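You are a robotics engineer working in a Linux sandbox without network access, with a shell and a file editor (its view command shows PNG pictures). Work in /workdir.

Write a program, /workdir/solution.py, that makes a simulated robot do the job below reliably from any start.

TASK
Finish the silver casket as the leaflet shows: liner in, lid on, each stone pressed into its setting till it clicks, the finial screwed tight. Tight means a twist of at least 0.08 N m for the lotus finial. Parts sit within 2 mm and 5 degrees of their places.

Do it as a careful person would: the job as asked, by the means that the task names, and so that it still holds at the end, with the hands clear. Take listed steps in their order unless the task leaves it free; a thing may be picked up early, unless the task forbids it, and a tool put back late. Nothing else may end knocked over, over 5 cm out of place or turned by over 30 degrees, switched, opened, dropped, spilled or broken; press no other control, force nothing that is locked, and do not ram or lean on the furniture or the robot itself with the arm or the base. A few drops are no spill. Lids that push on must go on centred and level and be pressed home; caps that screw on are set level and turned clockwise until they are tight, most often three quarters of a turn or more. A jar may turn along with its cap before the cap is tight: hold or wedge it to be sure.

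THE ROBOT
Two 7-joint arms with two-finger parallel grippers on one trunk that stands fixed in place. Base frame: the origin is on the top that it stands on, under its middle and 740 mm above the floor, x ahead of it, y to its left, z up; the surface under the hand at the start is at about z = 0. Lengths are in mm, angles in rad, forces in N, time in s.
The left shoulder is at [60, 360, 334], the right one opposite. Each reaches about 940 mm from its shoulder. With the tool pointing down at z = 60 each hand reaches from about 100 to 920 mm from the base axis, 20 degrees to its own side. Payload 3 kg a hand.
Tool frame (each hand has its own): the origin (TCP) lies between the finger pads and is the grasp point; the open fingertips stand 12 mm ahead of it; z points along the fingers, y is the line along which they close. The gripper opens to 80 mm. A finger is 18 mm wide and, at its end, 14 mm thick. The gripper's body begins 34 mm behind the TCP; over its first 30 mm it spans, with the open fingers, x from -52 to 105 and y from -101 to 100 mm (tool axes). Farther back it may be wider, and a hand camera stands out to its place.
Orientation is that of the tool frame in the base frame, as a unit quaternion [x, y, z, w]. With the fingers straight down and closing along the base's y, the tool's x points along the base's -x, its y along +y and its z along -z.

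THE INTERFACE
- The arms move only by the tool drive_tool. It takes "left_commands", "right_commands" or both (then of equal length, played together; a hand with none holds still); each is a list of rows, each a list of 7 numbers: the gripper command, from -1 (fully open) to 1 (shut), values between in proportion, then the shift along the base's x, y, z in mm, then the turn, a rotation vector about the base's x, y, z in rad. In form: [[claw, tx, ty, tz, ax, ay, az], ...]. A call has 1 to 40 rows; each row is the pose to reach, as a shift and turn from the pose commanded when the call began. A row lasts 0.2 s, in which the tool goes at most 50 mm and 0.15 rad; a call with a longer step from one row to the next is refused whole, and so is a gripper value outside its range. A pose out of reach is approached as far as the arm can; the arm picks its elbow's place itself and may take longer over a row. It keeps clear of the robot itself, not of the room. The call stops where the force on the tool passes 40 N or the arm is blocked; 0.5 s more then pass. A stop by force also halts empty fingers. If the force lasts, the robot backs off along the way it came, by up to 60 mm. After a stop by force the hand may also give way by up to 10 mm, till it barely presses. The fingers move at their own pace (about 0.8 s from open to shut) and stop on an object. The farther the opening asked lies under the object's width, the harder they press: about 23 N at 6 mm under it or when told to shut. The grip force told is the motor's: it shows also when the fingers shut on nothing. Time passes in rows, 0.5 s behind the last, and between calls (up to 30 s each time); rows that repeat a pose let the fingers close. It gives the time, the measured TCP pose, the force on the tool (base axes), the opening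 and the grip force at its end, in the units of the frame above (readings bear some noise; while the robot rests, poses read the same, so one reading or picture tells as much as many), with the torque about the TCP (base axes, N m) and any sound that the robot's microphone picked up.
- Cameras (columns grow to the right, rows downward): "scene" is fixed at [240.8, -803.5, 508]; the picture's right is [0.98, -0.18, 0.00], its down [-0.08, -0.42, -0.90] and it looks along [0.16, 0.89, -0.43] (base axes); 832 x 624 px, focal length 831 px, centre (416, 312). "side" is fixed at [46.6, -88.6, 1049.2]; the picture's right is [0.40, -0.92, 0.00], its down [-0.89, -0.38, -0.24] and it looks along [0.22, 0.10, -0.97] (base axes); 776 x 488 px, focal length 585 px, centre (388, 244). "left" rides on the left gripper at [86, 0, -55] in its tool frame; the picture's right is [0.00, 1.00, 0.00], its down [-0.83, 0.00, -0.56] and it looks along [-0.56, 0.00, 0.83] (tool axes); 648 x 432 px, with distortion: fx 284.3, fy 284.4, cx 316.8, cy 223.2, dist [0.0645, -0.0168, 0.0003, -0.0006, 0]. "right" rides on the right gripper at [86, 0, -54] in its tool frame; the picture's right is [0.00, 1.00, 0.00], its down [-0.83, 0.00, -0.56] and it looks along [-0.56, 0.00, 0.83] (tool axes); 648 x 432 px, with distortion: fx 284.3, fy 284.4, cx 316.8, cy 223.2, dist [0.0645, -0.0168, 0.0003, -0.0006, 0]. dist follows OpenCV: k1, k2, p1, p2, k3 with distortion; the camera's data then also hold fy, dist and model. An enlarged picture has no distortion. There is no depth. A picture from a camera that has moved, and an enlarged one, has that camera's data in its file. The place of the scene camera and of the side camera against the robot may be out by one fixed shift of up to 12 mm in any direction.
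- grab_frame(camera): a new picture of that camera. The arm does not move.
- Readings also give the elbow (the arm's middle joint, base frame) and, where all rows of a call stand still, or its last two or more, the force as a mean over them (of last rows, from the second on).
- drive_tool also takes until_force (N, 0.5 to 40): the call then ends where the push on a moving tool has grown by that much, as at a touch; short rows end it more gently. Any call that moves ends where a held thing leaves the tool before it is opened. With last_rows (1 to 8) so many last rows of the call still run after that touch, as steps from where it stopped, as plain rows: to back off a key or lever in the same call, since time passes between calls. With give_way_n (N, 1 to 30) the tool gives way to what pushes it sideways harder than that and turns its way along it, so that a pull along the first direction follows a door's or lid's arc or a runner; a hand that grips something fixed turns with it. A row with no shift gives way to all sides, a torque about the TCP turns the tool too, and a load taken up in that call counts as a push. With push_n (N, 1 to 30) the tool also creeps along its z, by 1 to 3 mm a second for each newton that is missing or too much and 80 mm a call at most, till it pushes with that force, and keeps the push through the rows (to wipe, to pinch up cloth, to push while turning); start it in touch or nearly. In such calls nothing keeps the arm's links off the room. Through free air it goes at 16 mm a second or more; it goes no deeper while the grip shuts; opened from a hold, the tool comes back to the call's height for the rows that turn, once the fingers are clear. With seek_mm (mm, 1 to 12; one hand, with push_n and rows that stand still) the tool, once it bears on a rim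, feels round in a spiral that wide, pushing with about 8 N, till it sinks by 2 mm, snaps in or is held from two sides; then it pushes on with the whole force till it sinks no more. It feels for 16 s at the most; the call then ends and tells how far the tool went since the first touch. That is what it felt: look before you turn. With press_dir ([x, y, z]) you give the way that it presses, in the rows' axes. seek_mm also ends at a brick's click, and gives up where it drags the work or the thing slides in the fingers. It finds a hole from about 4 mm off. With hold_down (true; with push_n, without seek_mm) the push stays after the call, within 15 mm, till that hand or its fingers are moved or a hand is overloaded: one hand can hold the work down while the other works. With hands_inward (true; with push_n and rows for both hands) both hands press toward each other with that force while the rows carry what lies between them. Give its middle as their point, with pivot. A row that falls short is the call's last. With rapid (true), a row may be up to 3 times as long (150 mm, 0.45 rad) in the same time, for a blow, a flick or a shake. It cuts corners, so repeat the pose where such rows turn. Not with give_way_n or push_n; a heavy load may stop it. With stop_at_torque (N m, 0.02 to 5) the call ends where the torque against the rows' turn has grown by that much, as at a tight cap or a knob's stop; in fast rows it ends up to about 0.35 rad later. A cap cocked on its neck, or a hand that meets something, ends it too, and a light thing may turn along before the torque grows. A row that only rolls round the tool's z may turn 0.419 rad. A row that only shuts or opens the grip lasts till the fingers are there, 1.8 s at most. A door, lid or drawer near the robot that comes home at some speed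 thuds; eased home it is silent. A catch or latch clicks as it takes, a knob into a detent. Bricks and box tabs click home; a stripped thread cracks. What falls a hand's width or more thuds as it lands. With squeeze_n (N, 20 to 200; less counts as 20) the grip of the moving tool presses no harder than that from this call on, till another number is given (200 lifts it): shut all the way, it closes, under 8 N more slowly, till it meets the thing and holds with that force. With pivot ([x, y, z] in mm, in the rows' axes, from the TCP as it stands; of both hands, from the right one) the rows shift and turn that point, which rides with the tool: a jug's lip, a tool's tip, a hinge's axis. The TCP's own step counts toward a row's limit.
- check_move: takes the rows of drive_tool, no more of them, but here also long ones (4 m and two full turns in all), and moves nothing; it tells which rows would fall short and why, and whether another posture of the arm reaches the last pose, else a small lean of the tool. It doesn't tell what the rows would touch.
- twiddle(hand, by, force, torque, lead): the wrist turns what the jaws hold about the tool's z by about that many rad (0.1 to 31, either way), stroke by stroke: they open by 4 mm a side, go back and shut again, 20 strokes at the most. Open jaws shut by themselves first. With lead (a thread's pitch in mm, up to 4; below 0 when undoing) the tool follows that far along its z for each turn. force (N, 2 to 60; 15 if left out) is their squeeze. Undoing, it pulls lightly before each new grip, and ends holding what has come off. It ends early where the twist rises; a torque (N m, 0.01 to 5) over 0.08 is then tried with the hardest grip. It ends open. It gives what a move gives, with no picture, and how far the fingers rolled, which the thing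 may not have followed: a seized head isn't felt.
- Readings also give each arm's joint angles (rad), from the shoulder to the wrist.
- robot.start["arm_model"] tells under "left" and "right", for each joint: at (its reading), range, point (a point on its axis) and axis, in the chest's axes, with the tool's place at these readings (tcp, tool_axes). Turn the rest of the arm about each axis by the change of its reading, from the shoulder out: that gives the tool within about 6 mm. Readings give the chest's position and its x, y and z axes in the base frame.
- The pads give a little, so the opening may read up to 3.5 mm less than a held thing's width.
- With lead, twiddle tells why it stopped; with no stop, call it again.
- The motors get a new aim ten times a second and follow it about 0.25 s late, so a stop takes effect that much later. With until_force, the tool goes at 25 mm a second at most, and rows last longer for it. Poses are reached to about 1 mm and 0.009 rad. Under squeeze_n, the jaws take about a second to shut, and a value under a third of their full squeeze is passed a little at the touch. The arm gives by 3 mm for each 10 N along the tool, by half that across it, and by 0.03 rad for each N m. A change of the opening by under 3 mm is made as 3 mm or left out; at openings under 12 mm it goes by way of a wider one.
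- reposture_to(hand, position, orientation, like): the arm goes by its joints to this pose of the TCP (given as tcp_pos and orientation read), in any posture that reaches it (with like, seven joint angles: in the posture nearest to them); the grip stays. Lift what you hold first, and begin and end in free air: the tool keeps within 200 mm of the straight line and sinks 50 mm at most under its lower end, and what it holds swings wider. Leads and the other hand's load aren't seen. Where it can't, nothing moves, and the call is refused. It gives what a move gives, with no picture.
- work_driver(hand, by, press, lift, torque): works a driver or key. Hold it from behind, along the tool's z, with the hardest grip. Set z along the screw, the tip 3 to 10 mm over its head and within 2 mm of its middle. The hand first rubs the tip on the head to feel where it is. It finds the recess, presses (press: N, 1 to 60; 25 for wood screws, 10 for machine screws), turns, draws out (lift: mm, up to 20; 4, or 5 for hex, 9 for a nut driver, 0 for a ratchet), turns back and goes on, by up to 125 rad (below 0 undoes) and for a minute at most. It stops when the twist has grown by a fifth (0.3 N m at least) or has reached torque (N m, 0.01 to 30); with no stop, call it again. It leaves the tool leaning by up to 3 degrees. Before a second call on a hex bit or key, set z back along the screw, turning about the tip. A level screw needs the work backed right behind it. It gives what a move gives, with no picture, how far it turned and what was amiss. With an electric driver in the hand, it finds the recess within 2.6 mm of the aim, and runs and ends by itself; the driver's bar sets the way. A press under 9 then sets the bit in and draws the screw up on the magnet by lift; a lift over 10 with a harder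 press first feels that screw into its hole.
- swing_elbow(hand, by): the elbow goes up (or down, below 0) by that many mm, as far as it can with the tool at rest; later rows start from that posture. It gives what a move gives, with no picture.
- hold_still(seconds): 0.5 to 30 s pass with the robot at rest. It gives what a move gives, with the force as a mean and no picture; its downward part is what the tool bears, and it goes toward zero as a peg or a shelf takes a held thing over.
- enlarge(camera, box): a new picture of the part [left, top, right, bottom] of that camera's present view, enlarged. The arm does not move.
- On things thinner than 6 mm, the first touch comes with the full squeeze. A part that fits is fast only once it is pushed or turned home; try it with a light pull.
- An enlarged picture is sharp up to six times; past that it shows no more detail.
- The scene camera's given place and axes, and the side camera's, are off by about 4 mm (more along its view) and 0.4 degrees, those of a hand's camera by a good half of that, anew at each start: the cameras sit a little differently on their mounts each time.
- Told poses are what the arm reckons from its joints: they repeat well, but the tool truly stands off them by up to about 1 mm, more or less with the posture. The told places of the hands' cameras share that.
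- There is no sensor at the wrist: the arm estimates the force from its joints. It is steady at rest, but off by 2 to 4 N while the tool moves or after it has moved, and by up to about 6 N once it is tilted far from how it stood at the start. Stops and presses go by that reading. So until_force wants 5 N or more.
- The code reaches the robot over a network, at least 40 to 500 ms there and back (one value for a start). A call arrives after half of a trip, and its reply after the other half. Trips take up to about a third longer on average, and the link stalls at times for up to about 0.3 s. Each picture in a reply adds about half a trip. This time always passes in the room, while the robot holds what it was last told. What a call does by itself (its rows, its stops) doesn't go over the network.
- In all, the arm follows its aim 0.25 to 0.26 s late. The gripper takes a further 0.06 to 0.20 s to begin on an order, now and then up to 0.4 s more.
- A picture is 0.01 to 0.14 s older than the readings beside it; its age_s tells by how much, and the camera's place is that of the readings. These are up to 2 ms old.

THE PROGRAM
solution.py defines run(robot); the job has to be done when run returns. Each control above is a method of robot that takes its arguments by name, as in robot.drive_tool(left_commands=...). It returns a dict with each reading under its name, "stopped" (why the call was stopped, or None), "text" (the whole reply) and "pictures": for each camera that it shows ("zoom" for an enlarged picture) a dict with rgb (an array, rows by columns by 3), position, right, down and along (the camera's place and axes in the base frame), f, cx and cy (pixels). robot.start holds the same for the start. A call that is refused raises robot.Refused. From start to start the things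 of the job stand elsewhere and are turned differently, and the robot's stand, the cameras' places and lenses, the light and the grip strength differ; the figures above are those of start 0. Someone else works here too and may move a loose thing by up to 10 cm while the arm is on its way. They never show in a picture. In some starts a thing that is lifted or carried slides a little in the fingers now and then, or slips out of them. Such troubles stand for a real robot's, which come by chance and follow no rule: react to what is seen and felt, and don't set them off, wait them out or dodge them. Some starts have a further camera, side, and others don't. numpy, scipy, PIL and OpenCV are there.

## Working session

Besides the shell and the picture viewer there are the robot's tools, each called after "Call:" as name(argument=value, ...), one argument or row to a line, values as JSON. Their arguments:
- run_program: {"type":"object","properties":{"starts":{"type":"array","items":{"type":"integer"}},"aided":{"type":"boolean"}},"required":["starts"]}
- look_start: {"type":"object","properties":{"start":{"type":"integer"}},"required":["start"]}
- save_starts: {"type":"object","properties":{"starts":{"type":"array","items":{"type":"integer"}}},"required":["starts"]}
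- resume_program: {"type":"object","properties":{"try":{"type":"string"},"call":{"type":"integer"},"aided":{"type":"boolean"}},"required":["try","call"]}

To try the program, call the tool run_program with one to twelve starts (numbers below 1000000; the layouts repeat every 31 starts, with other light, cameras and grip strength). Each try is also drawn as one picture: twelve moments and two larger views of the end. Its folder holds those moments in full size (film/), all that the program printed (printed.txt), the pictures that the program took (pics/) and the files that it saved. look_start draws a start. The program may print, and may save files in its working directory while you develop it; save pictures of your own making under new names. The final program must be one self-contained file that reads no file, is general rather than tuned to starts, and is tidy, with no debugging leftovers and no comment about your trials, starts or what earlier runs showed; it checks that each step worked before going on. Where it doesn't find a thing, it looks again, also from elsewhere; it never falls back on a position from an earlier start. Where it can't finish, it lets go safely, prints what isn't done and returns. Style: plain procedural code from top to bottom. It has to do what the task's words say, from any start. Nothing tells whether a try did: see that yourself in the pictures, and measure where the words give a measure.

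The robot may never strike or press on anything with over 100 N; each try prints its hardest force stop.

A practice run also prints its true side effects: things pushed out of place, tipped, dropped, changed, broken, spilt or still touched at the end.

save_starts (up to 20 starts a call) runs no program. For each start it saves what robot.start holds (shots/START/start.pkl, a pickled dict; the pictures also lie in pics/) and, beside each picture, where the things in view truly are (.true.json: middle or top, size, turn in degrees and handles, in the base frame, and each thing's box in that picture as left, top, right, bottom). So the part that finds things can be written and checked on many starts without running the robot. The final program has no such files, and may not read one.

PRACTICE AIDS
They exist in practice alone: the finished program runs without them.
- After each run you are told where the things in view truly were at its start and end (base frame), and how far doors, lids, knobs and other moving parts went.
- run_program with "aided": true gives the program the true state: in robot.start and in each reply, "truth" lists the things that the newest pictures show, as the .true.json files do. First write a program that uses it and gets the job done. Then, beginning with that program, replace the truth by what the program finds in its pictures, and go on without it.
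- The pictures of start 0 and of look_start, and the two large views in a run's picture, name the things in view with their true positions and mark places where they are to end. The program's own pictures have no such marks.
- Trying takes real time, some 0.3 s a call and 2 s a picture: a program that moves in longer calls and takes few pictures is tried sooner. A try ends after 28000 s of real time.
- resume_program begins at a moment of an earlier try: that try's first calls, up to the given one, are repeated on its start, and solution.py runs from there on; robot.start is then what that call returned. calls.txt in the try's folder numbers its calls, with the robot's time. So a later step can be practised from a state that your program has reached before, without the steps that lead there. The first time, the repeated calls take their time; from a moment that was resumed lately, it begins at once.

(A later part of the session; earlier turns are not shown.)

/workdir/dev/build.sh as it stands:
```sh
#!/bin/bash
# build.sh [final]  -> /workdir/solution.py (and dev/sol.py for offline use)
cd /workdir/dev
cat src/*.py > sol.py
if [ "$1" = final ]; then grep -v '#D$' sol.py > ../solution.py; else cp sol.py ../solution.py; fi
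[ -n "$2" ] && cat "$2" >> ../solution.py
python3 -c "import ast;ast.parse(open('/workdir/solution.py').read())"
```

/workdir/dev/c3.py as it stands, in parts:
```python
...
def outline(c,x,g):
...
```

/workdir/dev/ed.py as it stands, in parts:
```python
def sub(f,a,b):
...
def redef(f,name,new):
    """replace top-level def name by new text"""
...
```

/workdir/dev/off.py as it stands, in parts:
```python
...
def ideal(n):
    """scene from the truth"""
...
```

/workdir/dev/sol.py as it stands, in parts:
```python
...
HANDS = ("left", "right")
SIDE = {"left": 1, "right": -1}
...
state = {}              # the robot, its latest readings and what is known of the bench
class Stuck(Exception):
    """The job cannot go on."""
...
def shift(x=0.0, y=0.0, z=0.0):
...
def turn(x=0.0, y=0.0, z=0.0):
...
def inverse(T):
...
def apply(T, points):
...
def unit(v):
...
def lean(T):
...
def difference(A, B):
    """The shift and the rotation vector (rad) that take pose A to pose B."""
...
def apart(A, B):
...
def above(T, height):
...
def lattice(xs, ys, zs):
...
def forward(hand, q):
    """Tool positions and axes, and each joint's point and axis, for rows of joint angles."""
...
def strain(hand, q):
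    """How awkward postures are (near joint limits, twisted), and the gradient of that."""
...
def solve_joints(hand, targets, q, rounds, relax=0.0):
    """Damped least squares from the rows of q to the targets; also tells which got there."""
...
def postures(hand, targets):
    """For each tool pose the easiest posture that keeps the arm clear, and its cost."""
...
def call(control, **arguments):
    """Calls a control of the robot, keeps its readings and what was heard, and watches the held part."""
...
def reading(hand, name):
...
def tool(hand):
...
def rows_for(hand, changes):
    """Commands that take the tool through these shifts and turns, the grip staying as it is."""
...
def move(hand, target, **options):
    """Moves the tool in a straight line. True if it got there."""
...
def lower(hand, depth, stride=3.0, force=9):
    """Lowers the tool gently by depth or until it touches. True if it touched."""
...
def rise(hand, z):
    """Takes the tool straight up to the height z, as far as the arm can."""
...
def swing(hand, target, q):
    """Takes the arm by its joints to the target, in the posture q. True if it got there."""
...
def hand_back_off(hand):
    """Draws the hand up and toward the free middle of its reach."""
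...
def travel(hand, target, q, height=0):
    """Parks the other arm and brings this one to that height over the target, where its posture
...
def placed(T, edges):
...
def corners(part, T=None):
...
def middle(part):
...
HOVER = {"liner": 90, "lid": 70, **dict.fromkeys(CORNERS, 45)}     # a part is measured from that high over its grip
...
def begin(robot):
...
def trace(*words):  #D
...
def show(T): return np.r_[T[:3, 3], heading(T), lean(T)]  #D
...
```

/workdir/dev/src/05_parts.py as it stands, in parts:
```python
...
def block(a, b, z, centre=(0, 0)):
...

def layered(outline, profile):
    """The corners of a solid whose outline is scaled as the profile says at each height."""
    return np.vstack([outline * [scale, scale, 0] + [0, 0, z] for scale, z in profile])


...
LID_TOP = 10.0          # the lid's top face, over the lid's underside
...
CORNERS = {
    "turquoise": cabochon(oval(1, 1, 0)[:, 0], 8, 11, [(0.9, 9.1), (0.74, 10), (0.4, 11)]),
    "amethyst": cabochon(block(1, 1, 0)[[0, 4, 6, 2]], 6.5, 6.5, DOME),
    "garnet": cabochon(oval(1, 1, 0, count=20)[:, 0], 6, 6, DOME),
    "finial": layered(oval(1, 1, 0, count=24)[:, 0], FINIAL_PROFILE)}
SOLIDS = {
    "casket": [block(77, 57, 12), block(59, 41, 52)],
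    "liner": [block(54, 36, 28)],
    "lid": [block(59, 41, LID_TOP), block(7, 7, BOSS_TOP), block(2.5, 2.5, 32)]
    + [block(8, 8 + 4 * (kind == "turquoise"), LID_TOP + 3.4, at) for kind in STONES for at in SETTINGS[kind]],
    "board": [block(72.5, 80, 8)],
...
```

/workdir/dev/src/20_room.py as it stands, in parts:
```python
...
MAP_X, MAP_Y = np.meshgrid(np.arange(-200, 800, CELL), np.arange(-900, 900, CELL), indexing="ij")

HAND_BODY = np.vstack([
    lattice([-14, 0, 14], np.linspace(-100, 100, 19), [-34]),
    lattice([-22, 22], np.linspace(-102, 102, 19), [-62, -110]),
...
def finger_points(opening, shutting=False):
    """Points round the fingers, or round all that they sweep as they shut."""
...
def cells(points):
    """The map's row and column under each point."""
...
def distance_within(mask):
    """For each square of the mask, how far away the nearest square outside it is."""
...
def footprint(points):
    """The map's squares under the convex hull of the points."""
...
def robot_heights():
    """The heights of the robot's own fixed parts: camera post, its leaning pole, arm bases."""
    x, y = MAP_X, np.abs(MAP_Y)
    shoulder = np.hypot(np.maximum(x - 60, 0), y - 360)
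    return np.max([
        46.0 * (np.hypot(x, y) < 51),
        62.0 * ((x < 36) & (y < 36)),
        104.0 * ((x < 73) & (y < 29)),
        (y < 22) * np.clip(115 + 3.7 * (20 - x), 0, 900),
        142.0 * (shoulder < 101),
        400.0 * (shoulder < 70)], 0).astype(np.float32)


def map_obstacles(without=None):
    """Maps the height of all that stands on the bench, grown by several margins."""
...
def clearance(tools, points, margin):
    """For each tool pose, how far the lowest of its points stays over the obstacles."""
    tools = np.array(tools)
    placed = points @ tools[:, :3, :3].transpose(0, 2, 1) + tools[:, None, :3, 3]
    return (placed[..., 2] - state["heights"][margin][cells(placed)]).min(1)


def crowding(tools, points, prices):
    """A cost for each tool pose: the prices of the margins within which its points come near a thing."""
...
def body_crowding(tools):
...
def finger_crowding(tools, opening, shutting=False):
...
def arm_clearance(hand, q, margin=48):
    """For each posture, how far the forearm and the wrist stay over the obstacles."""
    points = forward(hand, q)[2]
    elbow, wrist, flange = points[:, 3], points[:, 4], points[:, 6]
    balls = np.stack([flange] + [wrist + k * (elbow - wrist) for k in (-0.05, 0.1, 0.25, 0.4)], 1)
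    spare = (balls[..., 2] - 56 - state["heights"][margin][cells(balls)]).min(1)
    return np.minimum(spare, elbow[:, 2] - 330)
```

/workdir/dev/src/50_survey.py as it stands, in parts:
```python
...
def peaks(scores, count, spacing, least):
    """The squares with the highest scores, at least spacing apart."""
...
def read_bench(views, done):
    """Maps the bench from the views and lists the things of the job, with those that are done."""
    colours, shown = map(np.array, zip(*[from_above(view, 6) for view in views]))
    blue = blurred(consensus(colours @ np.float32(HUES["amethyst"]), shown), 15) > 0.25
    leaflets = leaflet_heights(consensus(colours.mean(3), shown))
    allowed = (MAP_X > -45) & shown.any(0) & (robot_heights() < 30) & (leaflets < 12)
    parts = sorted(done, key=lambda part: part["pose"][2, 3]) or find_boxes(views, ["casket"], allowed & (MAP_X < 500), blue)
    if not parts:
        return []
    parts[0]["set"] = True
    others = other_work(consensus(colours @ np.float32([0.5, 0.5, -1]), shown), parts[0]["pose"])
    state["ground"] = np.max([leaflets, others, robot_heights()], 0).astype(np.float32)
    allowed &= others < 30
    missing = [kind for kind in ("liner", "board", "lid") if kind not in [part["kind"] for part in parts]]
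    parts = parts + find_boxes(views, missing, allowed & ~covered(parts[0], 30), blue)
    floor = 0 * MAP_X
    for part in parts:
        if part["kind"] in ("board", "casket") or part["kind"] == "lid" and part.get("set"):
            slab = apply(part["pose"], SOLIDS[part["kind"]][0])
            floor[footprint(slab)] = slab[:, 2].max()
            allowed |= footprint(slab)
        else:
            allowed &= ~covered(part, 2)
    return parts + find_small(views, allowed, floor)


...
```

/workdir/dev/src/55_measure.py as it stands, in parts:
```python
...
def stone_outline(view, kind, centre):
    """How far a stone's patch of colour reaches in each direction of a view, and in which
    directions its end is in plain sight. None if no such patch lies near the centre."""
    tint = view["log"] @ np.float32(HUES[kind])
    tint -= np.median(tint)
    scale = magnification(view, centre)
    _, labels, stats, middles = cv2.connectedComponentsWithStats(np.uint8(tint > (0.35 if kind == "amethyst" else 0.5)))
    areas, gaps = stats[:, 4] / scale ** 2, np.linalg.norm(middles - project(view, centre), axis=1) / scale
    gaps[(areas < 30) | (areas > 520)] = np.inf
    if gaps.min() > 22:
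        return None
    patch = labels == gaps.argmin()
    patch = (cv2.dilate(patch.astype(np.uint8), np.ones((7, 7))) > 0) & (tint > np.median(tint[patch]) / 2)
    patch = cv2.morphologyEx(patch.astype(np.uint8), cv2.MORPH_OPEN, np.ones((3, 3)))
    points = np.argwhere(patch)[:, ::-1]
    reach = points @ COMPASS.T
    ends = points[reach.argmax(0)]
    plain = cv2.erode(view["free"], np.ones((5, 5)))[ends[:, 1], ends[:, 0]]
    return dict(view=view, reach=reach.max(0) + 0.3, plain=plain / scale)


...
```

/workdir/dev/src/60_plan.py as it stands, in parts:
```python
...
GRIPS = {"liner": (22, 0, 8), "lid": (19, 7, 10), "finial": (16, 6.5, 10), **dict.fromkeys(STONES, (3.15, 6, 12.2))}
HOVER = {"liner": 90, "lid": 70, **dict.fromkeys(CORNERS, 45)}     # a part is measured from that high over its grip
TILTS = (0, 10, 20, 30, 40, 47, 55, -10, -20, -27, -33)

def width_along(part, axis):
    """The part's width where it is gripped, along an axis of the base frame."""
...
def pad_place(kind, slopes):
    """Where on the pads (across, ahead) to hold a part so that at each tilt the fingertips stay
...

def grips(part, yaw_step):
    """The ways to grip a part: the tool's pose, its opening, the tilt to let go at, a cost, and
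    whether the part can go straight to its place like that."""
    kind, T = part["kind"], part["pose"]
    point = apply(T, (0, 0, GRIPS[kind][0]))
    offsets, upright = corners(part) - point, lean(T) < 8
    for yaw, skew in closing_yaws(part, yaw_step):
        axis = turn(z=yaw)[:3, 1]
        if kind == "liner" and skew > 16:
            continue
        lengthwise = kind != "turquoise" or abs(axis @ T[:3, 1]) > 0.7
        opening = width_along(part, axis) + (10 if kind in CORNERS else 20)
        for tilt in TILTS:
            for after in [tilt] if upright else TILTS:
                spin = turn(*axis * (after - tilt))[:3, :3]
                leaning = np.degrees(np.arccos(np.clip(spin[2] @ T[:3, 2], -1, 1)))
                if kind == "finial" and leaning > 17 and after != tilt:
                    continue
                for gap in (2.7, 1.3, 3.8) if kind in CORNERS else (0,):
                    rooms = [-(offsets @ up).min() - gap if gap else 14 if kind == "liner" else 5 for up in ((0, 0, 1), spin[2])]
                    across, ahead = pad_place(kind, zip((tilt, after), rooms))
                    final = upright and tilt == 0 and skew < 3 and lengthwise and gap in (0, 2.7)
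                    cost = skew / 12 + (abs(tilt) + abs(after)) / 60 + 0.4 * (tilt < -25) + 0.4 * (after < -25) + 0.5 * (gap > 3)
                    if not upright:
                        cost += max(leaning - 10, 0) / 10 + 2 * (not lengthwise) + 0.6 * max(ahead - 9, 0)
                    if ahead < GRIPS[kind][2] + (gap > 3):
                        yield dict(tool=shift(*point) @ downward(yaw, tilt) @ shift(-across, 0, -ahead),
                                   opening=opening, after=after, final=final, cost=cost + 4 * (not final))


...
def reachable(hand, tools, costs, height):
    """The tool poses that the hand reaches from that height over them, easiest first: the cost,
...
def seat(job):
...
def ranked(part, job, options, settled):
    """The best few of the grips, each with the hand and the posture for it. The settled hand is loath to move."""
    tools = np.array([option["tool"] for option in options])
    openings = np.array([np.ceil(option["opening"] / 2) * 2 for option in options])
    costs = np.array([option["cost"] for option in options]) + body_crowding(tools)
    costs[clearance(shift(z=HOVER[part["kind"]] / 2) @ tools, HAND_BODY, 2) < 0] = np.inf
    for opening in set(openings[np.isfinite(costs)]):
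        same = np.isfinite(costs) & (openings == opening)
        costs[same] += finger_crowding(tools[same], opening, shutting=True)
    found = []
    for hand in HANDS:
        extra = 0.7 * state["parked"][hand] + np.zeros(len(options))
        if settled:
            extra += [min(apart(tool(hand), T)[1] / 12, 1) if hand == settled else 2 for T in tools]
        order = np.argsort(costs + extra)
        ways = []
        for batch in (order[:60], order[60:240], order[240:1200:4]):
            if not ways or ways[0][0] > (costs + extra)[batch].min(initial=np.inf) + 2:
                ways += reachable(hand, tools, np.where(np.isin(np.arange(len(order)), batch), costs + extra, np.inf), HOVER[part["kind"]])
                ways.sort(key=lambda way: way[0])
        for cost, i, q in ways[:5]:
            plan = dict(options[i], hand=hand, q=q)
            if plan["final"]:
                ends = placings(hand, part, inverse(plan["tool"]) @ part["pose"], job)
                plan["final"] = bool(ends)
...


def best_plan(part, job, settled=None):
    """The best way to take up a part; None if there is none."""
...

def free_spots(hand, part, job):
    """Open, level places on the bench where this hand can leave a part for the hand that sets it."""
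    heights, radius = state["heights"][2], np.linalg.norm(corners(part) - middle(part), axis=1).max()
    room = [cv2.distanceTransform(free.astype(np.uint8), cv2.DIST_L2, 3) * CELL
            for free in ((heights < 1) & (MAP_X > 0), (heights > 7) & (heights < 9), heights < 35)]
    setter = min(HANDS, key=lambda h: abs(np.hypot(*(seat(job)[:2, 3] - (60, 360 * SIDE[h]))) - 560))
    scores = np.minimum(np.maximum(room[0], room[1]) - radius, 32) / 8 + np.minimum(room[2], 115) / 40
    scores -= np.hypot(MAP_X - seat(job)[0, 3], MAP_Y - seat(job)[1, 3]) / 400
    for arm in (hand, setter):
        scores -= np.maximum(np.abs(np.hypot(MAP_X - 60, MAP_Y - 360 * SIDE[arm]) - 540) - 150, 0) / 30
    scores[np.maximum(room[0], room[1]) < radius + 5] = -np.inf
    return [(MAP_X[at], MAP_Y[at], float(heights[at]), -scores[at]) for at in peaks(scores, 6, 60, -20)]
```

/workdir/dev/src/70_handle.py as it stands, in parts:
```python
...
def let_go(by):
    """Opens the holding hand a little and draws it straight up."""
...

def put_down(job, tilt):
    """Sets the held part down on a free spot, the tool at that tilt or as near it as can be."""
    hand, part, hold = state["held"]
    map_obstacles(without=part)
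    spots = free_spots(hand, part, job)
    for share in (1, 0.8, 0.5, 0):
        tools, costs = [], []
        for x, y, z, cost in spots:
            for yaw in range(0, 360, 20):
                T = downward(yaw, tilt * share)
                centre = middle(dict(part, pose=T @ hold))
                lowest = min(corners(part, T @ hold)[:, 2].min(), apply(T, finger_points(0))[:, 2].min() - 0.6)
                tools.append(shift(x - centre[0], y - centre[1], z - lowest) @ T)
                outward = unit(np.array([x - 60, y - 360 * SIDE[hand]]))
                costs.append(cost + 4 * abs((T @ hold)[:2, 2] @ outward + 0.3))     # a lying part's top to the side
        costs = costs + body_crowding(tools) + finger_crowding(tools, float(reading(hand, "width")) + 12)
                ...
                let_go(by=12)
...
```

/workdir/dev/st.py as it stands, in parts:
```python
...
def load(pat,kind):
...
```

```bash
cd /workdir/dev; cat > _e.py <<'E'
from ed import *
sub('20_room.py','104.0 * ((x < 73) & (y < 29))','PLATE * ((x < 73) & (y < 29))')
sub('20_room.py','''
HAND_BODY =''','''PLATE = 104.0                               # the height of the plate that juts out from the camera post

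HAND_BODY =''')
sub('20_room.py','''    return (placed[..., 2] - state["heights"][margin][cells(placed)]).min(1)''','''    heights = state["heights"][margin][cells(placed)]
    under_plate = (heights == PLATE) & (placed[..., 0] > 54 + margin) & (placed[..., 2] < 70)
    return (placed[..., 2] - heights * ~under_plate).min(1)''')
sub('20_room.py','''    points = forward(hand, q)[2]
    elbow, wrist, flange = points[:, 3], points[:, 4], points[:, 6]
''','''    tcp, R, points, _ = forward(hand, q)
    elbow, wrist, flange = points[:, 3], points[:, 4], tcp - 195 * R[:, :, 2]
''')
sub('55_measure.py','''        return None
    centres = [''','''        return None
    views = [outline["view"] for outline in outlines]
    centres = [''')
E
python3 _e.py; ./build.sh dev; timeout 550 python3 t_plan.py | cut -c1-300
```

```text
0 4s tur(335,-256):l16.6(-10>55) fin(138,-94):l8.7(-27>55)
1 2s 
2 3s fin(265,183):r12.6(10>10)
3 3s gar(80,220):r10.9(-27>-27)
4 3s fin(153,12):r14.0(0>0)
5 3s fin(363,-251):l13.3(10>10)
6 3s lin(254,347):l8.2(47>47) fin(443,71):r16.1(0>0)
7 3s lin(79,176):r8.5(40>40) gar(316,-28):l7.9(-10>55) fin(425,-15):l15.2(10>10)
8 3s lid(186,365):l9.2(55>55) fin(162,68):r15.3(10>10)
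9 3s fin(242,-83):l13.6(30>30)
10 2s lin(24,152):r8.9(20>20) tur(203,-42):l8.8(20>20) ame(103,28):r12.4(10>10)w80 gar(89,-226):r9.0(47>47)
11 2s tur(112,11):r9.2(-27>-27) fin(392,180):r12.3(0>0)
12 3s fin(174,217):r20.6(-10>-10)w80
13 4s ame(335,-206):l16.2(-20>55) fin(376,-67):l12.3(0>0)
14 3s ame(141,-18):l7.6(-10>-10) fin(257,-35):l13.3(20>20)
15 3s fin(121,-171):l13.7(20>20)
16 3s ame(118,-4):r7.7(30>30)
17 3s tur(134,15):r8.5(0>0) fin(387,-219):l8.2(-27>55)
18 3s ame(176,280):r9.9(-27>-27)
19 3s 
20 3s fin(218,-306):l17.7(47>47)
21 3s fin(173,-250):l14.4(-20>-20)
22 3s lin(227,329):r8.9(40>40) tur(163,203):r8.2 fin(391,313):l15.3(-33>55)
23 3s fin(166,-54):l13.8(0>0)
24 3s fin(391,-175):l12.3(0>0)
25 3s ame(360,112):r7.6(-20>-20)
26 3s fin(139,-59):l13.7(40>40)
27 3s fin(63,-126):l12.7(0>0)
28 3s tur(252,335):r8.4(40>40) ame(64,217):l10.4(47>47)
29 3s gar(193,-149):r12.8(40>0)
30 2s tur(92,14):r11.4(20>20)w80 tur(160,-287):l13.2(-33>-33)w80 gar(218,-321):l10.9(-20>-20)
```

```bash
cd /workdir/runs; for r in 026_start{2,4,5} 028_start{9,15,20,21}; do echo $r; grep "plan finial\|put down" $r/trace.txt | tail -9 | sed 's/  */ /g; s/\[ /[/g; s/plan finial//' | cut -c1-90 | tr '\n' ';'; echo; done
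```

```text
026_start2
[252] put down [327.16 229.49 1.12 40.24 0.13] tilt -10;[812]  [264.34 184.94 10.3 ] ('r', 7.1, False, 250, -20, 55, 31);[832]  [263.36 182.09 10.27] ('r', 6.7, False, 244, -20, 55, 31);[863] put down [266.86 245.21 1.85 -160.19 15.98] tilt 55;[863]  [262.48 243.56 18.2 ] ('r', 5.0, False, 201, 0, -10, 31);[875]  [265.1 244.08 16.98] ('r', 1.3, True, 195, 0, 0, 31);
026_start4
[1195]  [153.61 11.28 10.35] ('l', 17.6, False, 160, 0, 0, 38);[1226] put down [342.98 -114.94 19.24 -128.71 92. ] tilt 0;[1226]  [353.95 -101.97 18.64] ('l', 7.3, False, 230, -27, 55, 31);[1238]  [353.71 -104. 18.04] ('l', 7.3, False, 247, -20, 55, 31);[1248]  [353.85 -103.77 18.61] ('l', 6.3, False, 246, -20, 55, 31);[1282] put down [354.24 -97.4 12.11 -100.35 15.95] tilt 55;[1282]  [353.7 -102.04 28.46] ('l', 4.2, False, 263, 10, 0, 31);[1295]  [355.36 -96.61 25.68] ('l', 1.6, True, 270, 0, 0, 30);[1306]  [355.31 -96.69 25.63] ('l', 0.6, True, 270, 0, 0, 31);
026_start5
[266] put down [334.8 155.27 1.12 -89.81 0.38] tilt 0;[305] put down [277.1 179.81 0.11 -139.87 0.34] tilt 0;[332] put down [278.03 180.74 0.8 -139.74 0.54] tilt 0;[1136]  [361.36 -250.77 10.3 ] ('l', 11.2, False, 35, -27, 55, 34);[1146]  [362.44 -251.1 10.61] ('r', 14.1, False, 54, -20, 55, 31);[1175]  [361.58 -251.38 10.07] ('r', 11.6, False, 54, -20, 55, 31);[1206] put down [284.23 184.54 3.12 -140.36 16.72] tilt 55;[1206]  [280.52 181.35 19.4 ] ('r', 4.2, False, 221, 0, -10, 31);[1220]  [283.65 183.47 16.46] ('r', 0.7, True, 225, 0, 0, 31);
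028_start9
[1614]  [56.34 27.06 10.3 ] None;[1680]  [243.06 -80.34 18.3 ] ('l', 6.4, False, 200, 47, -33, 31);[1698]  [241. -82.67 17.88] ('l', 6.4, False, 200, 47, -33, 31);[1725] put down [406.87 169.36 2.72 120.04 9.92] tilt -33;[1725]  [405.4 171.89 19.46] ('l', 5.1, False, 315, 0, 0, 31);[1738]  [405.61 170.96 17.46] ('l', 1.5, True, 315, 0, 0, 31);[1786] put down [409.84 -20.68 1.46 -155.77 0.83] tilt 0;[1786]  [409.61 -20.75 18.46] ('l', 0.9, True, 15, 0, 0, 30);[1800]  [408.98 -20.25 16.76] ('l', 0.9, True, 15, 0, 0, 30);
028_start15
[1382] put down [406.7 124.48 0.1 -49.62 1.76] tilt 0;[1382]  [406.31 124.14 17.09] ('l', 0.6, True, 345, 0, 0, 31);[1394]  [405.76 123.34 17.11] ('l', 0.6, True, 345, 0, 0, 31);[1445] put down [405.91 124.29 0.31 -114.18 1.11] tilt 0;[1445]  [405.59 124.22 17.31] ('l', 0.6, True, 345, 0, 0, 31);[1456]  [405.17 123.75 17.34] ('l', 0.6, True, 345, 0, 0, 31);[1504] put down [405.69 123.35 0.15 -134.2 0.89] tilt 0;[1504]  [405.42 123.33 17.14] ('l', 0.6, True, 345, 0, 0, 31);[1515]  [405.09 123.35 17.25] ('l', 0.6, True, 345, 0, 0, 31);
028_start20
[941] put down [323.41 -165.33 10.93 -128.67 0.3 ] tilt 0;[1010]  [217.83 -309.02 10.3 ] ('l', 17.7, False, 70, 40, 40, 38);[1026]  [216.54 -306.55 9.9 ] ('l', 18.3, False, 75, 40, 40, 38);[1061] put down [433.22 241.2 10.42 -122.89 88.04] tilt 40;[1061]  [422.28 228.2 11. ] ('l', 12.3, False, 215, 47, -33, 34);[1070]  [422.89 227.87 10.29] ('l', 8.9, False, 210, 47, -33, 31);[1100] put down [421.49 230.81 3.3 -80.78 8.57] tilt -33;[1100]  [421.86 228.3 20.11] ('l', 5.0, False, 285, 0, 0, 31);[1110]  [421.15 230.24 17.53] ('l', 1.2, True, 285, 0, 0, 31);
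028_start21
[1843]  [469.66 -405.06 10.3 ] None;[1938]  [241. -32. 10.3] ('l', 21.8, False, 278, 40, 40, 45);[2023]  [-29. -256. 10.3] None;[2074]  [41.06 511.66 10.3 ] None;[2138]  [511. 500. 10.3] None;[2211]  [228.98 -29.83 10.3 ] ('l', 20.6, False, 265, 20, 20, 45);[2296]  [7.13 461.5 10.3 ] None;[2346]  [53.06 36.34 10.3 ] None;[2377]  [29.48 16.87 15.12] None;
```

```bash
cd /workdir/runs; ls 028_start9 | grep -v "^fit_\|^state_"; cd ../dev; cat > _b.py <<'E'
from off import *
for r in sorted(glob.glob('/workdir/runs/02[68]_*')):
    F=sorted(glob.glob(r+'/fit_*_shape_lid*'))
    out=[]
    for f in F[-1:]:
        tr=pickle.load(open(f,'rb'))[4]; lid=[t for t in tr if t['name']=='casket lid']
        if not lid: continue
        out.append([(t['name'][-9:-6],int((t['yaw']-lid[0]['yaw']+45)%90-45)) for t in tr if ('turq' in t['name'] or 'amet' in t['name']) and t['centre'][2]>55])
    L=open(r+'/trace.txt').read().split('\n')
    g=[l.split('width')[1].split()[0] for l in L if 'gripped turq' in l]
    print(r[14:],out,g)
E
python3 _b.py; cat x1.py | head -30
```

```text
calls.txt
film
film.png
pics
printed.txt
solution.py
trace.txt
026_start2 [[('tur', -3), ('tur', -4), (' am', 0), (' am', 0)]] ['20.2', '20.5', '20.3']
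026_start4 [[('tur', -4), ('tur', 0), (' am', 0), (' am', 0)]] ['20.3', '20.3']
026_start5 [[('tur', 1), ('tur', 1), (' am', 0), (' am', 0)]] ['14.6', '20.7', '20.7', '20.7', '20.7']
026_start7 [[('tur', 0), ('tur', -1), (' am', 0), (' am', 0)]] ['20.5', '20.5', '20.3']
028_start13 [[('tur', -1), ('tur', 0), (' am', 0)]] ['20.5', '20.5', '20.2', '14.0', '20.2']
028_start15 [[('tur', 4), ('tur', -1), (' am', 0), (' am', 0)]] ['14.4', '20.2', '20.2', '20.2']
028_start16 [] []
028_start17 [[('tur', 2), ('tur', 0), (' am', 0), (' am', 0)]] ['15.7', '20.4', '20.4', '20.4', '20.2']
028_start18 [[]] []
028_start20 [[('tur', -4), ('tur', 4), (' am', 1), (' am', 0)]] ['20.6', '20.2']
028_start21 [[('tur', -3), ('tur', 4), (' am', 0), (' am', 2)]] ['20.5', '20.5', '20.5', '14.6', '14.6', '20.8', '20.8', '20.8']
028_start22 [[]] []
028_start8 [[('tur', 0), ('tur', 0), (' am', 0)]] ['14.2', '20.2', '20.5', '20.5', '20.2', '20.5', '20.2', '20.5']
028_start9 [[('tur', 0), ('tur', 0), (' am', 0), (' am', 0)]] ['20.0', '20.0', '20.0', '19.8', '19.9']

_set_stone, _press, _take_up = set_stone, press, take_up
OFFS=[(1.0,0),(-1.0,0),(1.6,0),(-1.6,0),(2.2,0),(-2.2,0),(0,1.6),(1.3,-1.3)]
def look(tag,hand,part):
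    v=view_of(hand,part); dump(tag,part["kind"],[v],seat(state["job"]),None)
    t=min((t for t in state["truth"] if part["kind"] in t["name"]),key=lambda t:np.linalg.norm(t["centre"]-middle(part)),default=None)
    l=[t for t in state["truth"] if t["name"]=="casket lid"]
    trace("EXP",tag,part["kind"],t and (t["centre"],t["tilt"]),l and (l[0]["centre"],l[0]["tilt"]))
def set_stone(hand, part, hold, target, job):
    e=(0,0)
    if not job.get("tried"):
        e=OFFS[(len(state["steps"])*3+int(abs(state["robot"].start["left_tcp_pos"][0])*10))%8]
    job["tried"]=True; state["job"]=job; state["part"]=part
    trace("EXP offset",part["kind"],hand[0],e)
    ok=_set_stone(hand,part,hold,target@shift(*e,0),job)
    if not ok: look("lifted",hand,part)
    return ok
def press(hand,target):
    look("before",hand,state["part"]); _press(hand,target)
    if not clicked(): look("after",hand,state["part"])
```

```bash
cd /workdir/dev; cat > _e.py <<'E'
from ed import *
sub('05_parts.py','def layered(','''def slab(a, b, z):
    return lattice(np.linspace(-a, a, 11), np.linspace(-b, b, 8), [0, z])


def layered(''')
sub('05_parts.py','[block(54, 36, 28)]','[slab(54, 36, 28)]')
sub('05_parts.py','[block(59, 41, LID_TOP),','[slab(59, 41, LID_TOP),')
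sub('50_survey.py','''            slab = apply(part["pose"], SOLIDS[part["kind"]][0])
            floor[footprint(slab)] = slab[:, 2].max()
            allowed |= footprint(slab)''','''            base = apply(part["pose"], SOLIDS[part["kind"]][0])
            floor[footprint(base)] = base[:, 2].max()
            allowed |= footprint(base)''')
sub('60_plan.py','40, 47, 55,','40, 48, 55,')
sub('60_plan.py','def grips(','''def resting_lean(kind, leaning):
    """The lean at which a part comes to rest when it is let go at this lean."""
    if kind == "finial":
        return 0 if leaning < 17 else 90
    return 0 if leaning < 38 else 90 if leaning < 103 else 180


def rested(part, T, floor):
    """The pose in which a part comes to rest on a floor when it is let go at T."""
    centre, axis = middle(dict(part, pose=T)), unit(np.cross((0, 0, 1), T[:3, 2]))
    T = shift(*centre) @ turn(*axis * (resting_lean(part["kind"], lean(T)) - lean(T))) @ shift(*-centre) @ T
    return above(T, floor - corners(part, T)[:, 2].min())


def grips(''')
sub('60_plan.py','''                if kind == "finial" and leaning > 17 and after != tilt:
                    continue
''','''                rest = resting_lean(kind, leaning)
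                if after != tilt and (rest >= max(resting_lean(kind, lean(T)), 1) or after > 50 and kind != "finial"):
                    continue
''')
sub('60_plan.py','''                    across, ahead = pad_place(kind, zip((tilt, after), rooms))
''','''                    across, ahead = pad_place(kind, [(tilt, rooms[0]), (after, rooms[1] + gap + 2)])     # it may drop a little
''')
sub('60_plan.py','cost += max(leaning - 10, 0) / 10 + 2 *','cost += rest / 10 + max(leaning - rest - 8, 0) / 10 + 2 *')
sub('60_plan.py','''        for cost, i, q in ways[:5]:
            plan = dict''','''        for cost, i, q in ways[:14]:
            if any(plan["cost"] < cost for plan in found):
                break
            plan = dict''')
redef('60_plan.py','free_spots','''
def free_spots(hand, part, job):
    """Open, level places on the bench where this hand can leave a part for the hand that sets it."""
    heights = state["heights"][2]
    room = np.maximum(distance_within((heights < 1) & (MAP_X > 0)), distance_within(np.abs(heights - 8) < 1) - 30)
    room -= 18 if part["kind"] in CORNERS else 44
    setter = min(HANDS, key=lambda h: abs(np.hypot(*(seat(job)[:2, 3] - (60, 360 * SIDE[h]))) - 560))
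    scores = np.minimum(room, 32) / 8 + np.minimum(distance_within(heights < 35), 115) / 40
    scores -= np.hypot(MAP_X - seat(job)[0, 3], MAP_Y - seat(job)[1, 3]) / 400
    for arm in (hand, setter):
        scores -= np.maximum(np.abs(np.hypot(MAP_X - 60, MAP_Y - 360 * SIDE[arm]) - 540) - 150, 0) / 30
    scores[room < 3] = -np.inf
    return [(MAP_X[at], MAP_Y[at], float(heights[at]), -scores[at]) for at in peaks(scores, 10, 55, -20)]


def ways_down(job, tilt):
    """The tool poses and postures for leaving the held part on a free spot, the tool at that tilt;
    first those after which the part is easiest to take up again."""
    hand, part, hold = state["held"]
    map_obstacles(without=part)
    tools, costs, floors = [], [], []
    for x, y, z, cost in free_spots(hand, part, job):
        for T in (downward(yaw, tilt) for yaw in range(0, 360, 20)):
            centre = middle(dict(part, pose=T @ hold))
            lowest = min(corners(part, T @ hold)[:, 2].min(), apply(T, finger_points(0))[:, 2].min() - 0.6)
            tools.append(shift(x - centre[0], y - centre[1], z - lowest) @ T)
            outward = unit(np.array([x - 60, y - 360 * SIDE[hand]]))
            costs.append(cost + 2 * abs((T @ hold)[:2, 2] @ outward + 0.3))     # a lying part's top to the side
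            floors.append(z)
    if not tools:
        return []
    costs = (costs + body_crowding(tools) + finger_crowding(tools, float(reading(hand, "width")) + 12)
             + crowding(tools, corners(part, hold), ((4, -1, np.inf), (16, -1, 1))))
    found = []
    for cost, i, q in reachable(hand, tools, costs, 25):
        if len(found) == 20 or len(found) > 3 and min(way[0] for way in found) < cost / 2 + 1.5:
            break
        if not any(np.less(apart(tools[i], way[1]), (30, 50)).all() for way in found):
            part["pose"] = rested(part, tools[i] @ hold, floors[i])
            plan = best_plan(part, job)
            found.append((cost / 2 + (plan["cost"] if plan else 50), tools[i], q))
    trace("ways down", [(round(float(way[0]), 1), *way[1][:2, 3].round().astype(int).tolist()) for way in sorted(found, key=lambda way: way[0])[:4]], len(found))  #D
    return [way[1:] for way in sorted(found, key=lambda way: way[0])]
''')
redef('70_handle.py','put_down','''
def put_down(job, tilt):
    """Sets the held part down on a free spot, the tool at that tilt or as near it as can be."""
    hand, part, _ = state["held"]
    for share in (1, 0.85, 0.6, 0):
        for target, q in ways_down(job, tilt * share)[:5]:
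            if travel(hand, target, q, 25):
                if not lower(hand, tool(hand)[2, 3] - target[2, 3] - 5, force=8):
                    lower(hand, 5.4, stride=1, force=6)
                let_go(by=12)
                part["pose"] = rested(part, part["pose"], state["heights"][2][cells(middle(part))])
                trace("put down", show(part["pose"]), "tilt", tilt * share)  #D
                return
    raise Stuck(f"there is no room to put the {part['kind']} down")
''')
E
python3 _e.py; ./build.sh dev; cat > t_seq.py <<'E'
# simulate whole plan sequences offline
from off import *
import sys,sol
sol.trace=lambda *a: None
for n in [int(a) for a in sys.argv[1:]] or range(31):
    out=[]; jobs=ideal(n); t0=time.time()
    for j in jobs:
        p=j['p']; s=[]
        for k in range(6):
            o=best_plan(p,j)
            if not o: s.append('NONE'); break
            tilt=round(np.degrees(np.arcsin(o['tool'][2,0])))
            if o['final']:
                if s or o['cost']>7: s.append('%s%.0f'%(o['hand'][0],o['cost']))
                break
            s.append('(%d,%d)%s%.0f:%d>%d'%(*middle(p)[:2],o['hand'][0],o['cost'],tilt,o['after'])+('w%d'%o['opening'] if o['opening']>45 else ''))
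            hold=inverse(o['tool'])@p['pose']; hold[1,3]-=apply(hold,(0,0,GRIPS[p['kind']][0]))[1]
            state['held']=(o['hand'],p,hold); state['now']=dict(state['now'],**{o['hand']+'_width':width_along(p,o['tool'][:3,1])})
            for share in (1,.85,.6,0):
                W=ways_down(j,o['after']*share)
                if W: break
            state['held']=None
            if not W: s.append('NOROOM'); break
            if share<1: s.append('share%.2f'%share)
            T=W[0][0]@hold; p['pose']=rested(p,T,state['heights'][2][cells(middle(dict(p,pose=T)))])
        else: s.append('LOOP')
        if len(s)>(2 if j['kind']=='finial' or 1 else 0) or s and s[-1][0] in 'NL': out.append(j['kind'][:3]+' '+' '.join(s)+';')
        p['pose']=seat(j)
    print(n,'%.0fs'%(time.time()-t0),' '.join(out),flush=True)
E
(timeout 570 python3 t_seq.py $(seq 0 2 30) > /tmp/a1 2>&1 &  timeout 570 python3 t_seq.py $(seq 1 2 30) > /tmp/a2 2>&1; wait); cat /tmp/a1 /tmp/a2 | sort -n | cut -c1-330
```

```text
0 20s tur (335,-256)l16:-27>48 (440,278)r8:-10>48 r0; fin (138,-94)l9:-27>55 share0.85 (400,239)r6:-27>55 share0.85 r0;
1 19s 
2 17s fin (265,183)r14:10>10 (354,-102)l6:-27>55 l1;
3 20s 
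4 17s fin (153,12)r15:0>0 (382,210)r6:-20>55 r0;
5 16s fin (363,-251)l14:10>10 (346,-68)l7:-20>55 r0;
6 18s fin (443,71)r17:0>0 (408,-184)l6:-27>55 share0.85 r1;
7 24s fin (425,-15)l16:10>10 (387,-147)l6:-27>55 share0.85 r0;
8 21s fin (162,68)r16:10>10 (302,282)r6:-20>55 r0;
9 16s fin (242,-83)l15:30>30 (402,-130)l6:-27>55 share0.85 r0;
10 18s fin (294,223)r6:-27>55 share0.85 r0;
11 15s fin (392,180)r13:0>0 (330,232)r6:-20>55 l1;
12 119s gar (374,305)r4:0>0 (168,100)r5:0>0 (168,100)r5:0>0 (168,100)r5:0>0 (168,100)r5:0>0 (168,100)r5:0>0 LOOP; fin (174,217)r22:-10>-10w80 (307,-42)l6:-27>55 r2;
13 21s ame (335,-206)r16:48>-33 (308,168)r8:-20>48 r0; fin (376,-67)l13:0>0 (357,108)r6:-27>55 r0;
14 16s fin (257,-35)l14:20>20 (418,-206)l6:-27>55 share0.85 r0;
15 13s fin (121,-171)l15:20>20 (394,-126)l6:-27>55 share0.85 r0;
16 10s fin (343,-228)l6:-27>55 share0.85 l1;
17 15s 
18 16s 
19 10s 
20 10s fin (218,-306)l19:48>48 (336,-166)l6:-27>55 share0.85 l1;
21 15s fin (173,-250)l15:-20>-20 (354,-102)l6:48>-33 l1;
22 20s fin (391,313)l16:-33>55 share0.85 (404,-173)l6:-27>55 share0.85 r0;
23 15s fin (166,-54)l15:0>0 (386,-148)l6:-27>55 share0.85 l1;
24 17s fin (391,-175)l13:0>0 (354,-102)l7:-20>55 l1;
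25 15s 
26 19s fin (139,-59)l15:40>40 (354,-102)l6:-20>55 l1;
27 20s fin (63,-125)l14:0>0 (414,-150)l6:-27>55 share0.85 r0;
29 12s 
```

```bash
cd /workdir/dev; cat /tmp/a1 | tail -2 | cut -c1-400; cat > _b.py <<'E'
from off import *
for n in (12,28):
    jobs=ideal(n)
    for j in jobs[:2]: j['p']['pose']=seat(j)
    map_obstacles()
    for j in jobs:
        S=seat(j); out=[]; z={'liner':22,'lid':26,'finial':26}.get(j['kind'],15)
        for h in HANDS:
            tl=np.array([shift(*S[:3,3]+(0,0,z))@downward(y) for y in range(0,360,15)]); b=body_crowding(tl)
            W=reachable(h,tl,b,HOVER[j['kind']])
            out.append('%s body%d n%d %s'%(h[0],np.isfinite(b).sum(),len(W),[(int(w[1]*15),round(w[0],1)) for w in W[:3]]))
        print(n,j['kind'],S[:2,3].round(),'r%.0f'%np.hypot(*(S[:2,3]-(60,360))),*out)
print(state['arms']['left']['range'])
E
python3 _b.py
```

```text
24 17s fin (391,-175)l13:0>0 (354,-102)l7:-20>55 l1;
26 19s fin (139,-59)l15:40>40 (354,-102)l6:-20>55 l1;
12 liner [263. 260.] r226 l body0 n0 [] r body0 n0 []
12 lid [263. 260.] r226 l body24 n0 [] r body24 n23 [(120, 2.3), (135, 2.3), (150, 2.3)]
12 turquoise [263. 229.] r242 l body24 n0 [] r body24 n23 [(120, 1.1), (105, 1.1), (135, 1.1)]
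12 turquoise [263. 291.] r214 l body22 n0 [] r body22 n20 [(165, 2.5), (150, 2.5), (180, 2.5)]
12 amethyst [292. 260.] r253 l body24 n0 [] r body24 n23 [(165, 0.6), (150, 0.6), (135, 0.6)]
12 amethyst [234. 260.] r201 l body15 n0 [] r body15 n14 [(120, 3.2), (105, 3.2), (135, 3.2)]
12 garnet [292. 214.] r274 l body24 n0 [] r body24 n22 [(120, 0.0), (105, 0.0), (135, 0.0)]
12 garnet [234. 214.] r227 l body24 n0 [] r body24 n23 [(120, 1.7), (105, 1.7), (135, 1.7)]
12 garnet [292. 306.] r238 l body24 n0 [] r body24 n22 [(165, 2.0), (150, 2.0), (135, 2.0)]
12 garnet [234. 306.] r182 l body9 n0 [] r body9 n0 []
12 finial [263. 260.] r226 l body24 n0 [] r body24 n23 [(120, 2.3), (135, 2.3), (150, 2.3)]
28 liner [263. 460.] r226 l body0 n0 [] r body0 n0 []
28 lid [263. 460.] r226 l body24 n0 [] r body24 n0 []
28 turquoise [263. 429.] r214 l body22 n0 [] r body22 n0 []
28 turquoise [263. 491.] r242 l body24 n0 [] r body24 n0 []
28 amethyst [292. 460.] r253 l body24 n0 [] r body24 n0 []
28 amethyst [234. 460.] r201 l body15 n0 [] r body15 n0 []
28 garnet [292. 414.] r238 l body24 n0 [] r body24 n0 []
28 garnet [234. 414.] r182 l body9 n0 [] r body9 n0 []
28 garnet [292. 506.] r274 l body24 n0 [] r body24 n0 []
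28 garnet [234. 506.] r227 l body24 n0 [] r body24 n0 []
28 finial [263. 460.] r226 l body24 n0 [] r body24 n0 []
[[-2.86234, 2.86234], [-1.72788, 1.72788], [-2.86234, 2.86234], [0.10472, 3.03687], [-2.86234, 2.86234], [-0.57596, 3.12414], [-3.64774, 2.07694]]
```

```bash
cd /workdir/dev; cat > _b.py <<'E'
from off import *
jobs=ideal(28)
for j in jobs[:2]: j['p']['pose']=seat(j)
map_obstacles(); R=np.random.default_rng(0); low,high=np.array(state['arms']['left']['range']).T
for P in ((263,460,72),(263,460,140),(234,414,71),(234,414,116),(263,491,116)):
  for yaw in (0,90,180,270):
    T=shift(*P)@downward(yaw); q0=R.uniform(low,high,(400,7))
    q,ok=solve_joints('left',np.repeat(T[None],400,0),q0,80,relax=.15); q=q[ok]
    if not len(q): print(P,yaw,'none'); continue
    s=strain('left',q)[0]; c=arm_clearance('left',q); i=s.argmin(); k=np.where(c>0,s,np.inf).argmin()
    print(P,yaw,len(q),(c>0).sum(),'best',q[i],round(s[i],1),round(c[i]),'wrist',forward('left',q[i:i+1])[2][0,4].round(),'| clear',q[k] if c[k]>0 else None,round(s[k],1),postures('left',[T])[1])
E
python3 _b.py | sed 's/  */ /g'
```

```text
(263, 460, 72) 0 22 22 best [-1.18 0.23 0.94 2.79 2.41 -0.29 -2.68] 3.8 133 wrist [342. 421. 279.] | clear [-1.18 0.23 0.94 2.79 2.41 -0.29 -2.68] 3.8 [inf]
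(263, 460, 72) 90 13 13 best [-1.22 0.24 1. 2.8 2.36 -0.29 -1.05] 3.8 133 wrist [339. 416. 279.] | clear [-1.22 0.24 1. 2.8 2.36 -0.29 -1.05] 3.8 [inf]
(263, 460, 72) 180 10 10 best [ 0.24 0.23 -0.91 2.78 -2.44 -0.28 -1.34] 3.8 133 wrist [283. 546. 279.] | clear [ 0.24 0.23 -0.91 2.78 -2.44 -0.28 -1.34] 3.8 [inf]
(263, 460, 72) 270 9 9 best [ 0.24 0.23 -0.91 2.78 -2.44 -0.28 0.23] 3.8 133 wrist [283. 546. 279.] | clear [ 0.24 0.23 -0.91 2.78 -2.44 -0.28 0.23] 3.8 [inf]
(263, 460, 140) 0 none
(263, 460, 140) 90 none
(263, 460, 140) 180 none
(263, 460, 140) 270 6 6 best [-2.19 0.22 1.89 2.75 2.7 -0.5 1.66] 9.0 201 wrist [351. 452. 347.] | clear [-2.19 0.22 1.89 2.75 2.7 -0.5 1.66] 9.0 [inf]
(234, 414, 71) 0 4 4 best [-1.12 0.14 1.08 2.92 2.47 -0.2 -2.52] 4.9 140 wrist [306. 363. 278.] | clear [-1.12 0.14 1.08 2.92 2.47 -0.2 -2.52] 4.9 [inf]
(234, 414, 71) 90 7 7 best [ 0.55 0.15 -1.13 2.92 -2.43 -0.2 -2.84] 5.0 126 wrist [260. 498. 278.] | clear [ 0.55 0.15 -1.13 2.92 -2.43 -0.2 -2.84] 5.0 [inf]
(234, 414, 71) 180 4 4 best [-1.12 0.14 1.08 2.92 2.47 -0.2 0.62] 4.9 140 wrist [306. 363. 278.] | clear [-1.12 0.14 1.08 2.92 2.47 -0.2 0.62] 4.9 [inf]
(234, 414, 71) 270 4 4 best [ 0.45 0.14 -1. 2.9 -2.53 -0.2 0.42] 4.9 126 wrist [270. 494. 278.] | clear [ 0.45 0.14 -1. 2.9 -2.53 -0.2 0.42] 4.9 [inf]
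(234, 414, 116) 0 5 5 best [ 0.96 -0.2 -1.06 2.9 2.65 -0.39 -2.78] 6.5 185 wrist [316. 383. 323.] | clear [ 0.96 -0.2 -1.06 2.9 2.65 -0.39 -2.78] 6.5 [inf]
(234, 414, 116) 90 8 8 best [-1.69 -0.3 1.13 2.94 -2.45 -0.43 -2.8 ] 6.3 173 wrist [264. 497. 323.] | clear [-1.69 -0.3 1.13 2.94 -2.45 -0.43 -2.8 ] 6.3 [inf]
(234, 414, 116) 180 1 1 best [ 1.43 0.31 -2. 2.94 -2.42 -0.43 -1.27] 8.1 173 wrist [260. 498. 323.] | clear [ 1.43 0.31 -2. 2.94 -2.42 -0.43 -1.27] 8.1 [inf]
(234, 414, 116) 270 4 4 best [-2.15 0.22 2.06 2.9 2.61 -0.39 1.99] 10.4 185 wrist [315. 378. 323.] | clear [-2.15 0.22 2.06 2.9 2.61 -0.39 1.99] 10.4 [inf]
(263, 491, 116) 0 none
(263, 491, 116) 90 2 2 best [-2.39 -0.35 1.59 2.76 -2.36 -0.51 -3.09] 6.7 177 wrist [268. 579. 323.] | clear [-2.39 -0.35 1.59 2.76 -2.36 -0.51 -3.09] 6.7 [inf]
(263, 491, 116) 180 none
(263, 491, 116) 270 7 7 best [ 0.74 0.33 -1.54 2.75 -2.39 -0.5 0.09] 6.3 177 wrist [271. 579. 323.] | clear [ 0.74 0.33 -1.54 2.75 -2.39 -0.5 0.09] 6.3 [inf]
```

```bash
cd /workdir/dev
cat > x3.py <<'E'

def run(robot):
    begin(robot); h="left"
    hand_back_off("right"); hand_back_off(h)
    def J(): return reading(h,"joint angles")
    def chk(Ts):
        t=call("check_move",**rows_for(h,[difference(tool(h),T) for T in Ts]))["text"]; return t[:150] if "fall short" in t else "ok"
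    for yaw in (0,90,180,270):
        G=shift(400,440,170)@downward(yaw); q=postures(h,[G])[0][0]
        rise(h,260); swing(h,above(G,100),postures(h,[above(G,100)])[0][0]); move(h,G); trace("gate",yaw,J())
        trace("  checks",[(P,chk([shift(*P)@downward(yaw)])[:60]) for P in ((263,460,140),(263,460,128),(263,460,116),(234,414,116),(234,306,116),(292,506,116),(234,506,116))])
        for P in ((263,460,116),(263,460,135),(263,460,85),(263,460,110),(234,414,110),(234,414,85),(234,414,110),(292,506,110),(400,440,170)):
            T=shift(*P)@downward(yaw); c=chk([T]); t0=state["now"]["time_s"]
            if c=="ok": move(h,T,stride=20,rest=2)
            trace("   to",P,c[:90],apart(tool(h),T),J(),round(state["now"]["time_s"]-t0,1),reading(h,"ft_force"))
    trace(call("check_move",**rows_for(h,[difference(tool(h),shift(263,460,150)@downward(270))]))["text"])
E
./build.sh dev x3.py
```

```text
(no output)
```

Call:
run_program(
  starts=[28],
  aided=true,
)

```text
start 28: the program ran to its end; ended at 68 s after 87 calls; force stops 0; side effects: none; picture: runs/030_start28/film.png
truly, at the start (base frame, mm): velvet liner middle [425.0, 551.0, 14.0], turned -83.0 degrees; casket lid middle [102.0, 658.0, 16.0], turned 80.0 degrees; oval turquoise middle [345.0, 194.0, 10.0], turned 154.0 degrees; oval turquoise middle [252.0, 335.0, 14.0], turned 168.0 degrees; square amethyst middle [64.0, 217.0, 5.0], turned -44.0 degrees; square amethyst middle [383.0, 427.0, 5.0], turned 18.0 degrees; round garnet middle [454.0, 464.0, 5.0], turned -174.0 degrees; round garnet middle [417.0, 454.0, 5.0], turned -27.0 degrees; round garnet middle [167.0, 518.0, 5.0], turned 29.0 degrees; round garnet middle [260.0, 136.0, 5.0], turned -163.0 degrees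; lotus finial middle [392.0, 156.0, 11.0], turned 21.0 degrees; leaflet middle [564.0, -110.0, 133.0], turned -90.0 degrees; teal-stone link middle [353.0, 58.0, 25.0], turned -90.0 degrees; leaflet middle [600.0, 369.0, 133.0], turned -88.0 degrees; teal-stone link middle [293.0, 58.0, 25.0], turned -90.0 degrees; silver casket middle [263.0, 460.0, 32.0], turned -90.0 degrees
truly, at the end (base frame, mm): velvet liner middle [425.0, 551.0, 14.0], turned -83.0 degrees; casket lid middle [102.0, 658.0, 16.0], turned 80.0 degrees; oval turquoise middle [345.0, 194.0, 10.0], turned 154.0 degrees; oval turquoise middle [252.0, 335.0, 14.0], turned 168.0 degrees; square amethyst middle [383.0, 427.0, 5.0], turned 18.0 degrees; round garnet middle [454.0, 464.0, 5.0], turned -174.0 degrees; round garnet middle [417.0, 454.0, 5.0], turned -27.0 degrees; round garnet middle [167.0, 518.0, 5.0], turned 29.0 degrees; lotus finial middle [392.0, 156.0, 11.0], turned 21.0 degrees; silver casket middle [263.0, 460.0, 32.0], turned -90.0 degrees; leaflet middle [600.0, 369.0, 133.0], turned -88.0 degrees; sorting board middle [283.0, 275.0, 4.0], turned -90.0 degrees; leaflet middle [564.0, -110.0, 133.0], turned -90.0 degrees; teal-stone link middle [353.0, 58.0, 25.0], turned -90.0 degrees; teal-stone link middle [293.0, 58.0, 25.0], turned -90.0 degrees; link rest middle [290.0, 58.0, 7.0], turned -90.0 degrees
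```

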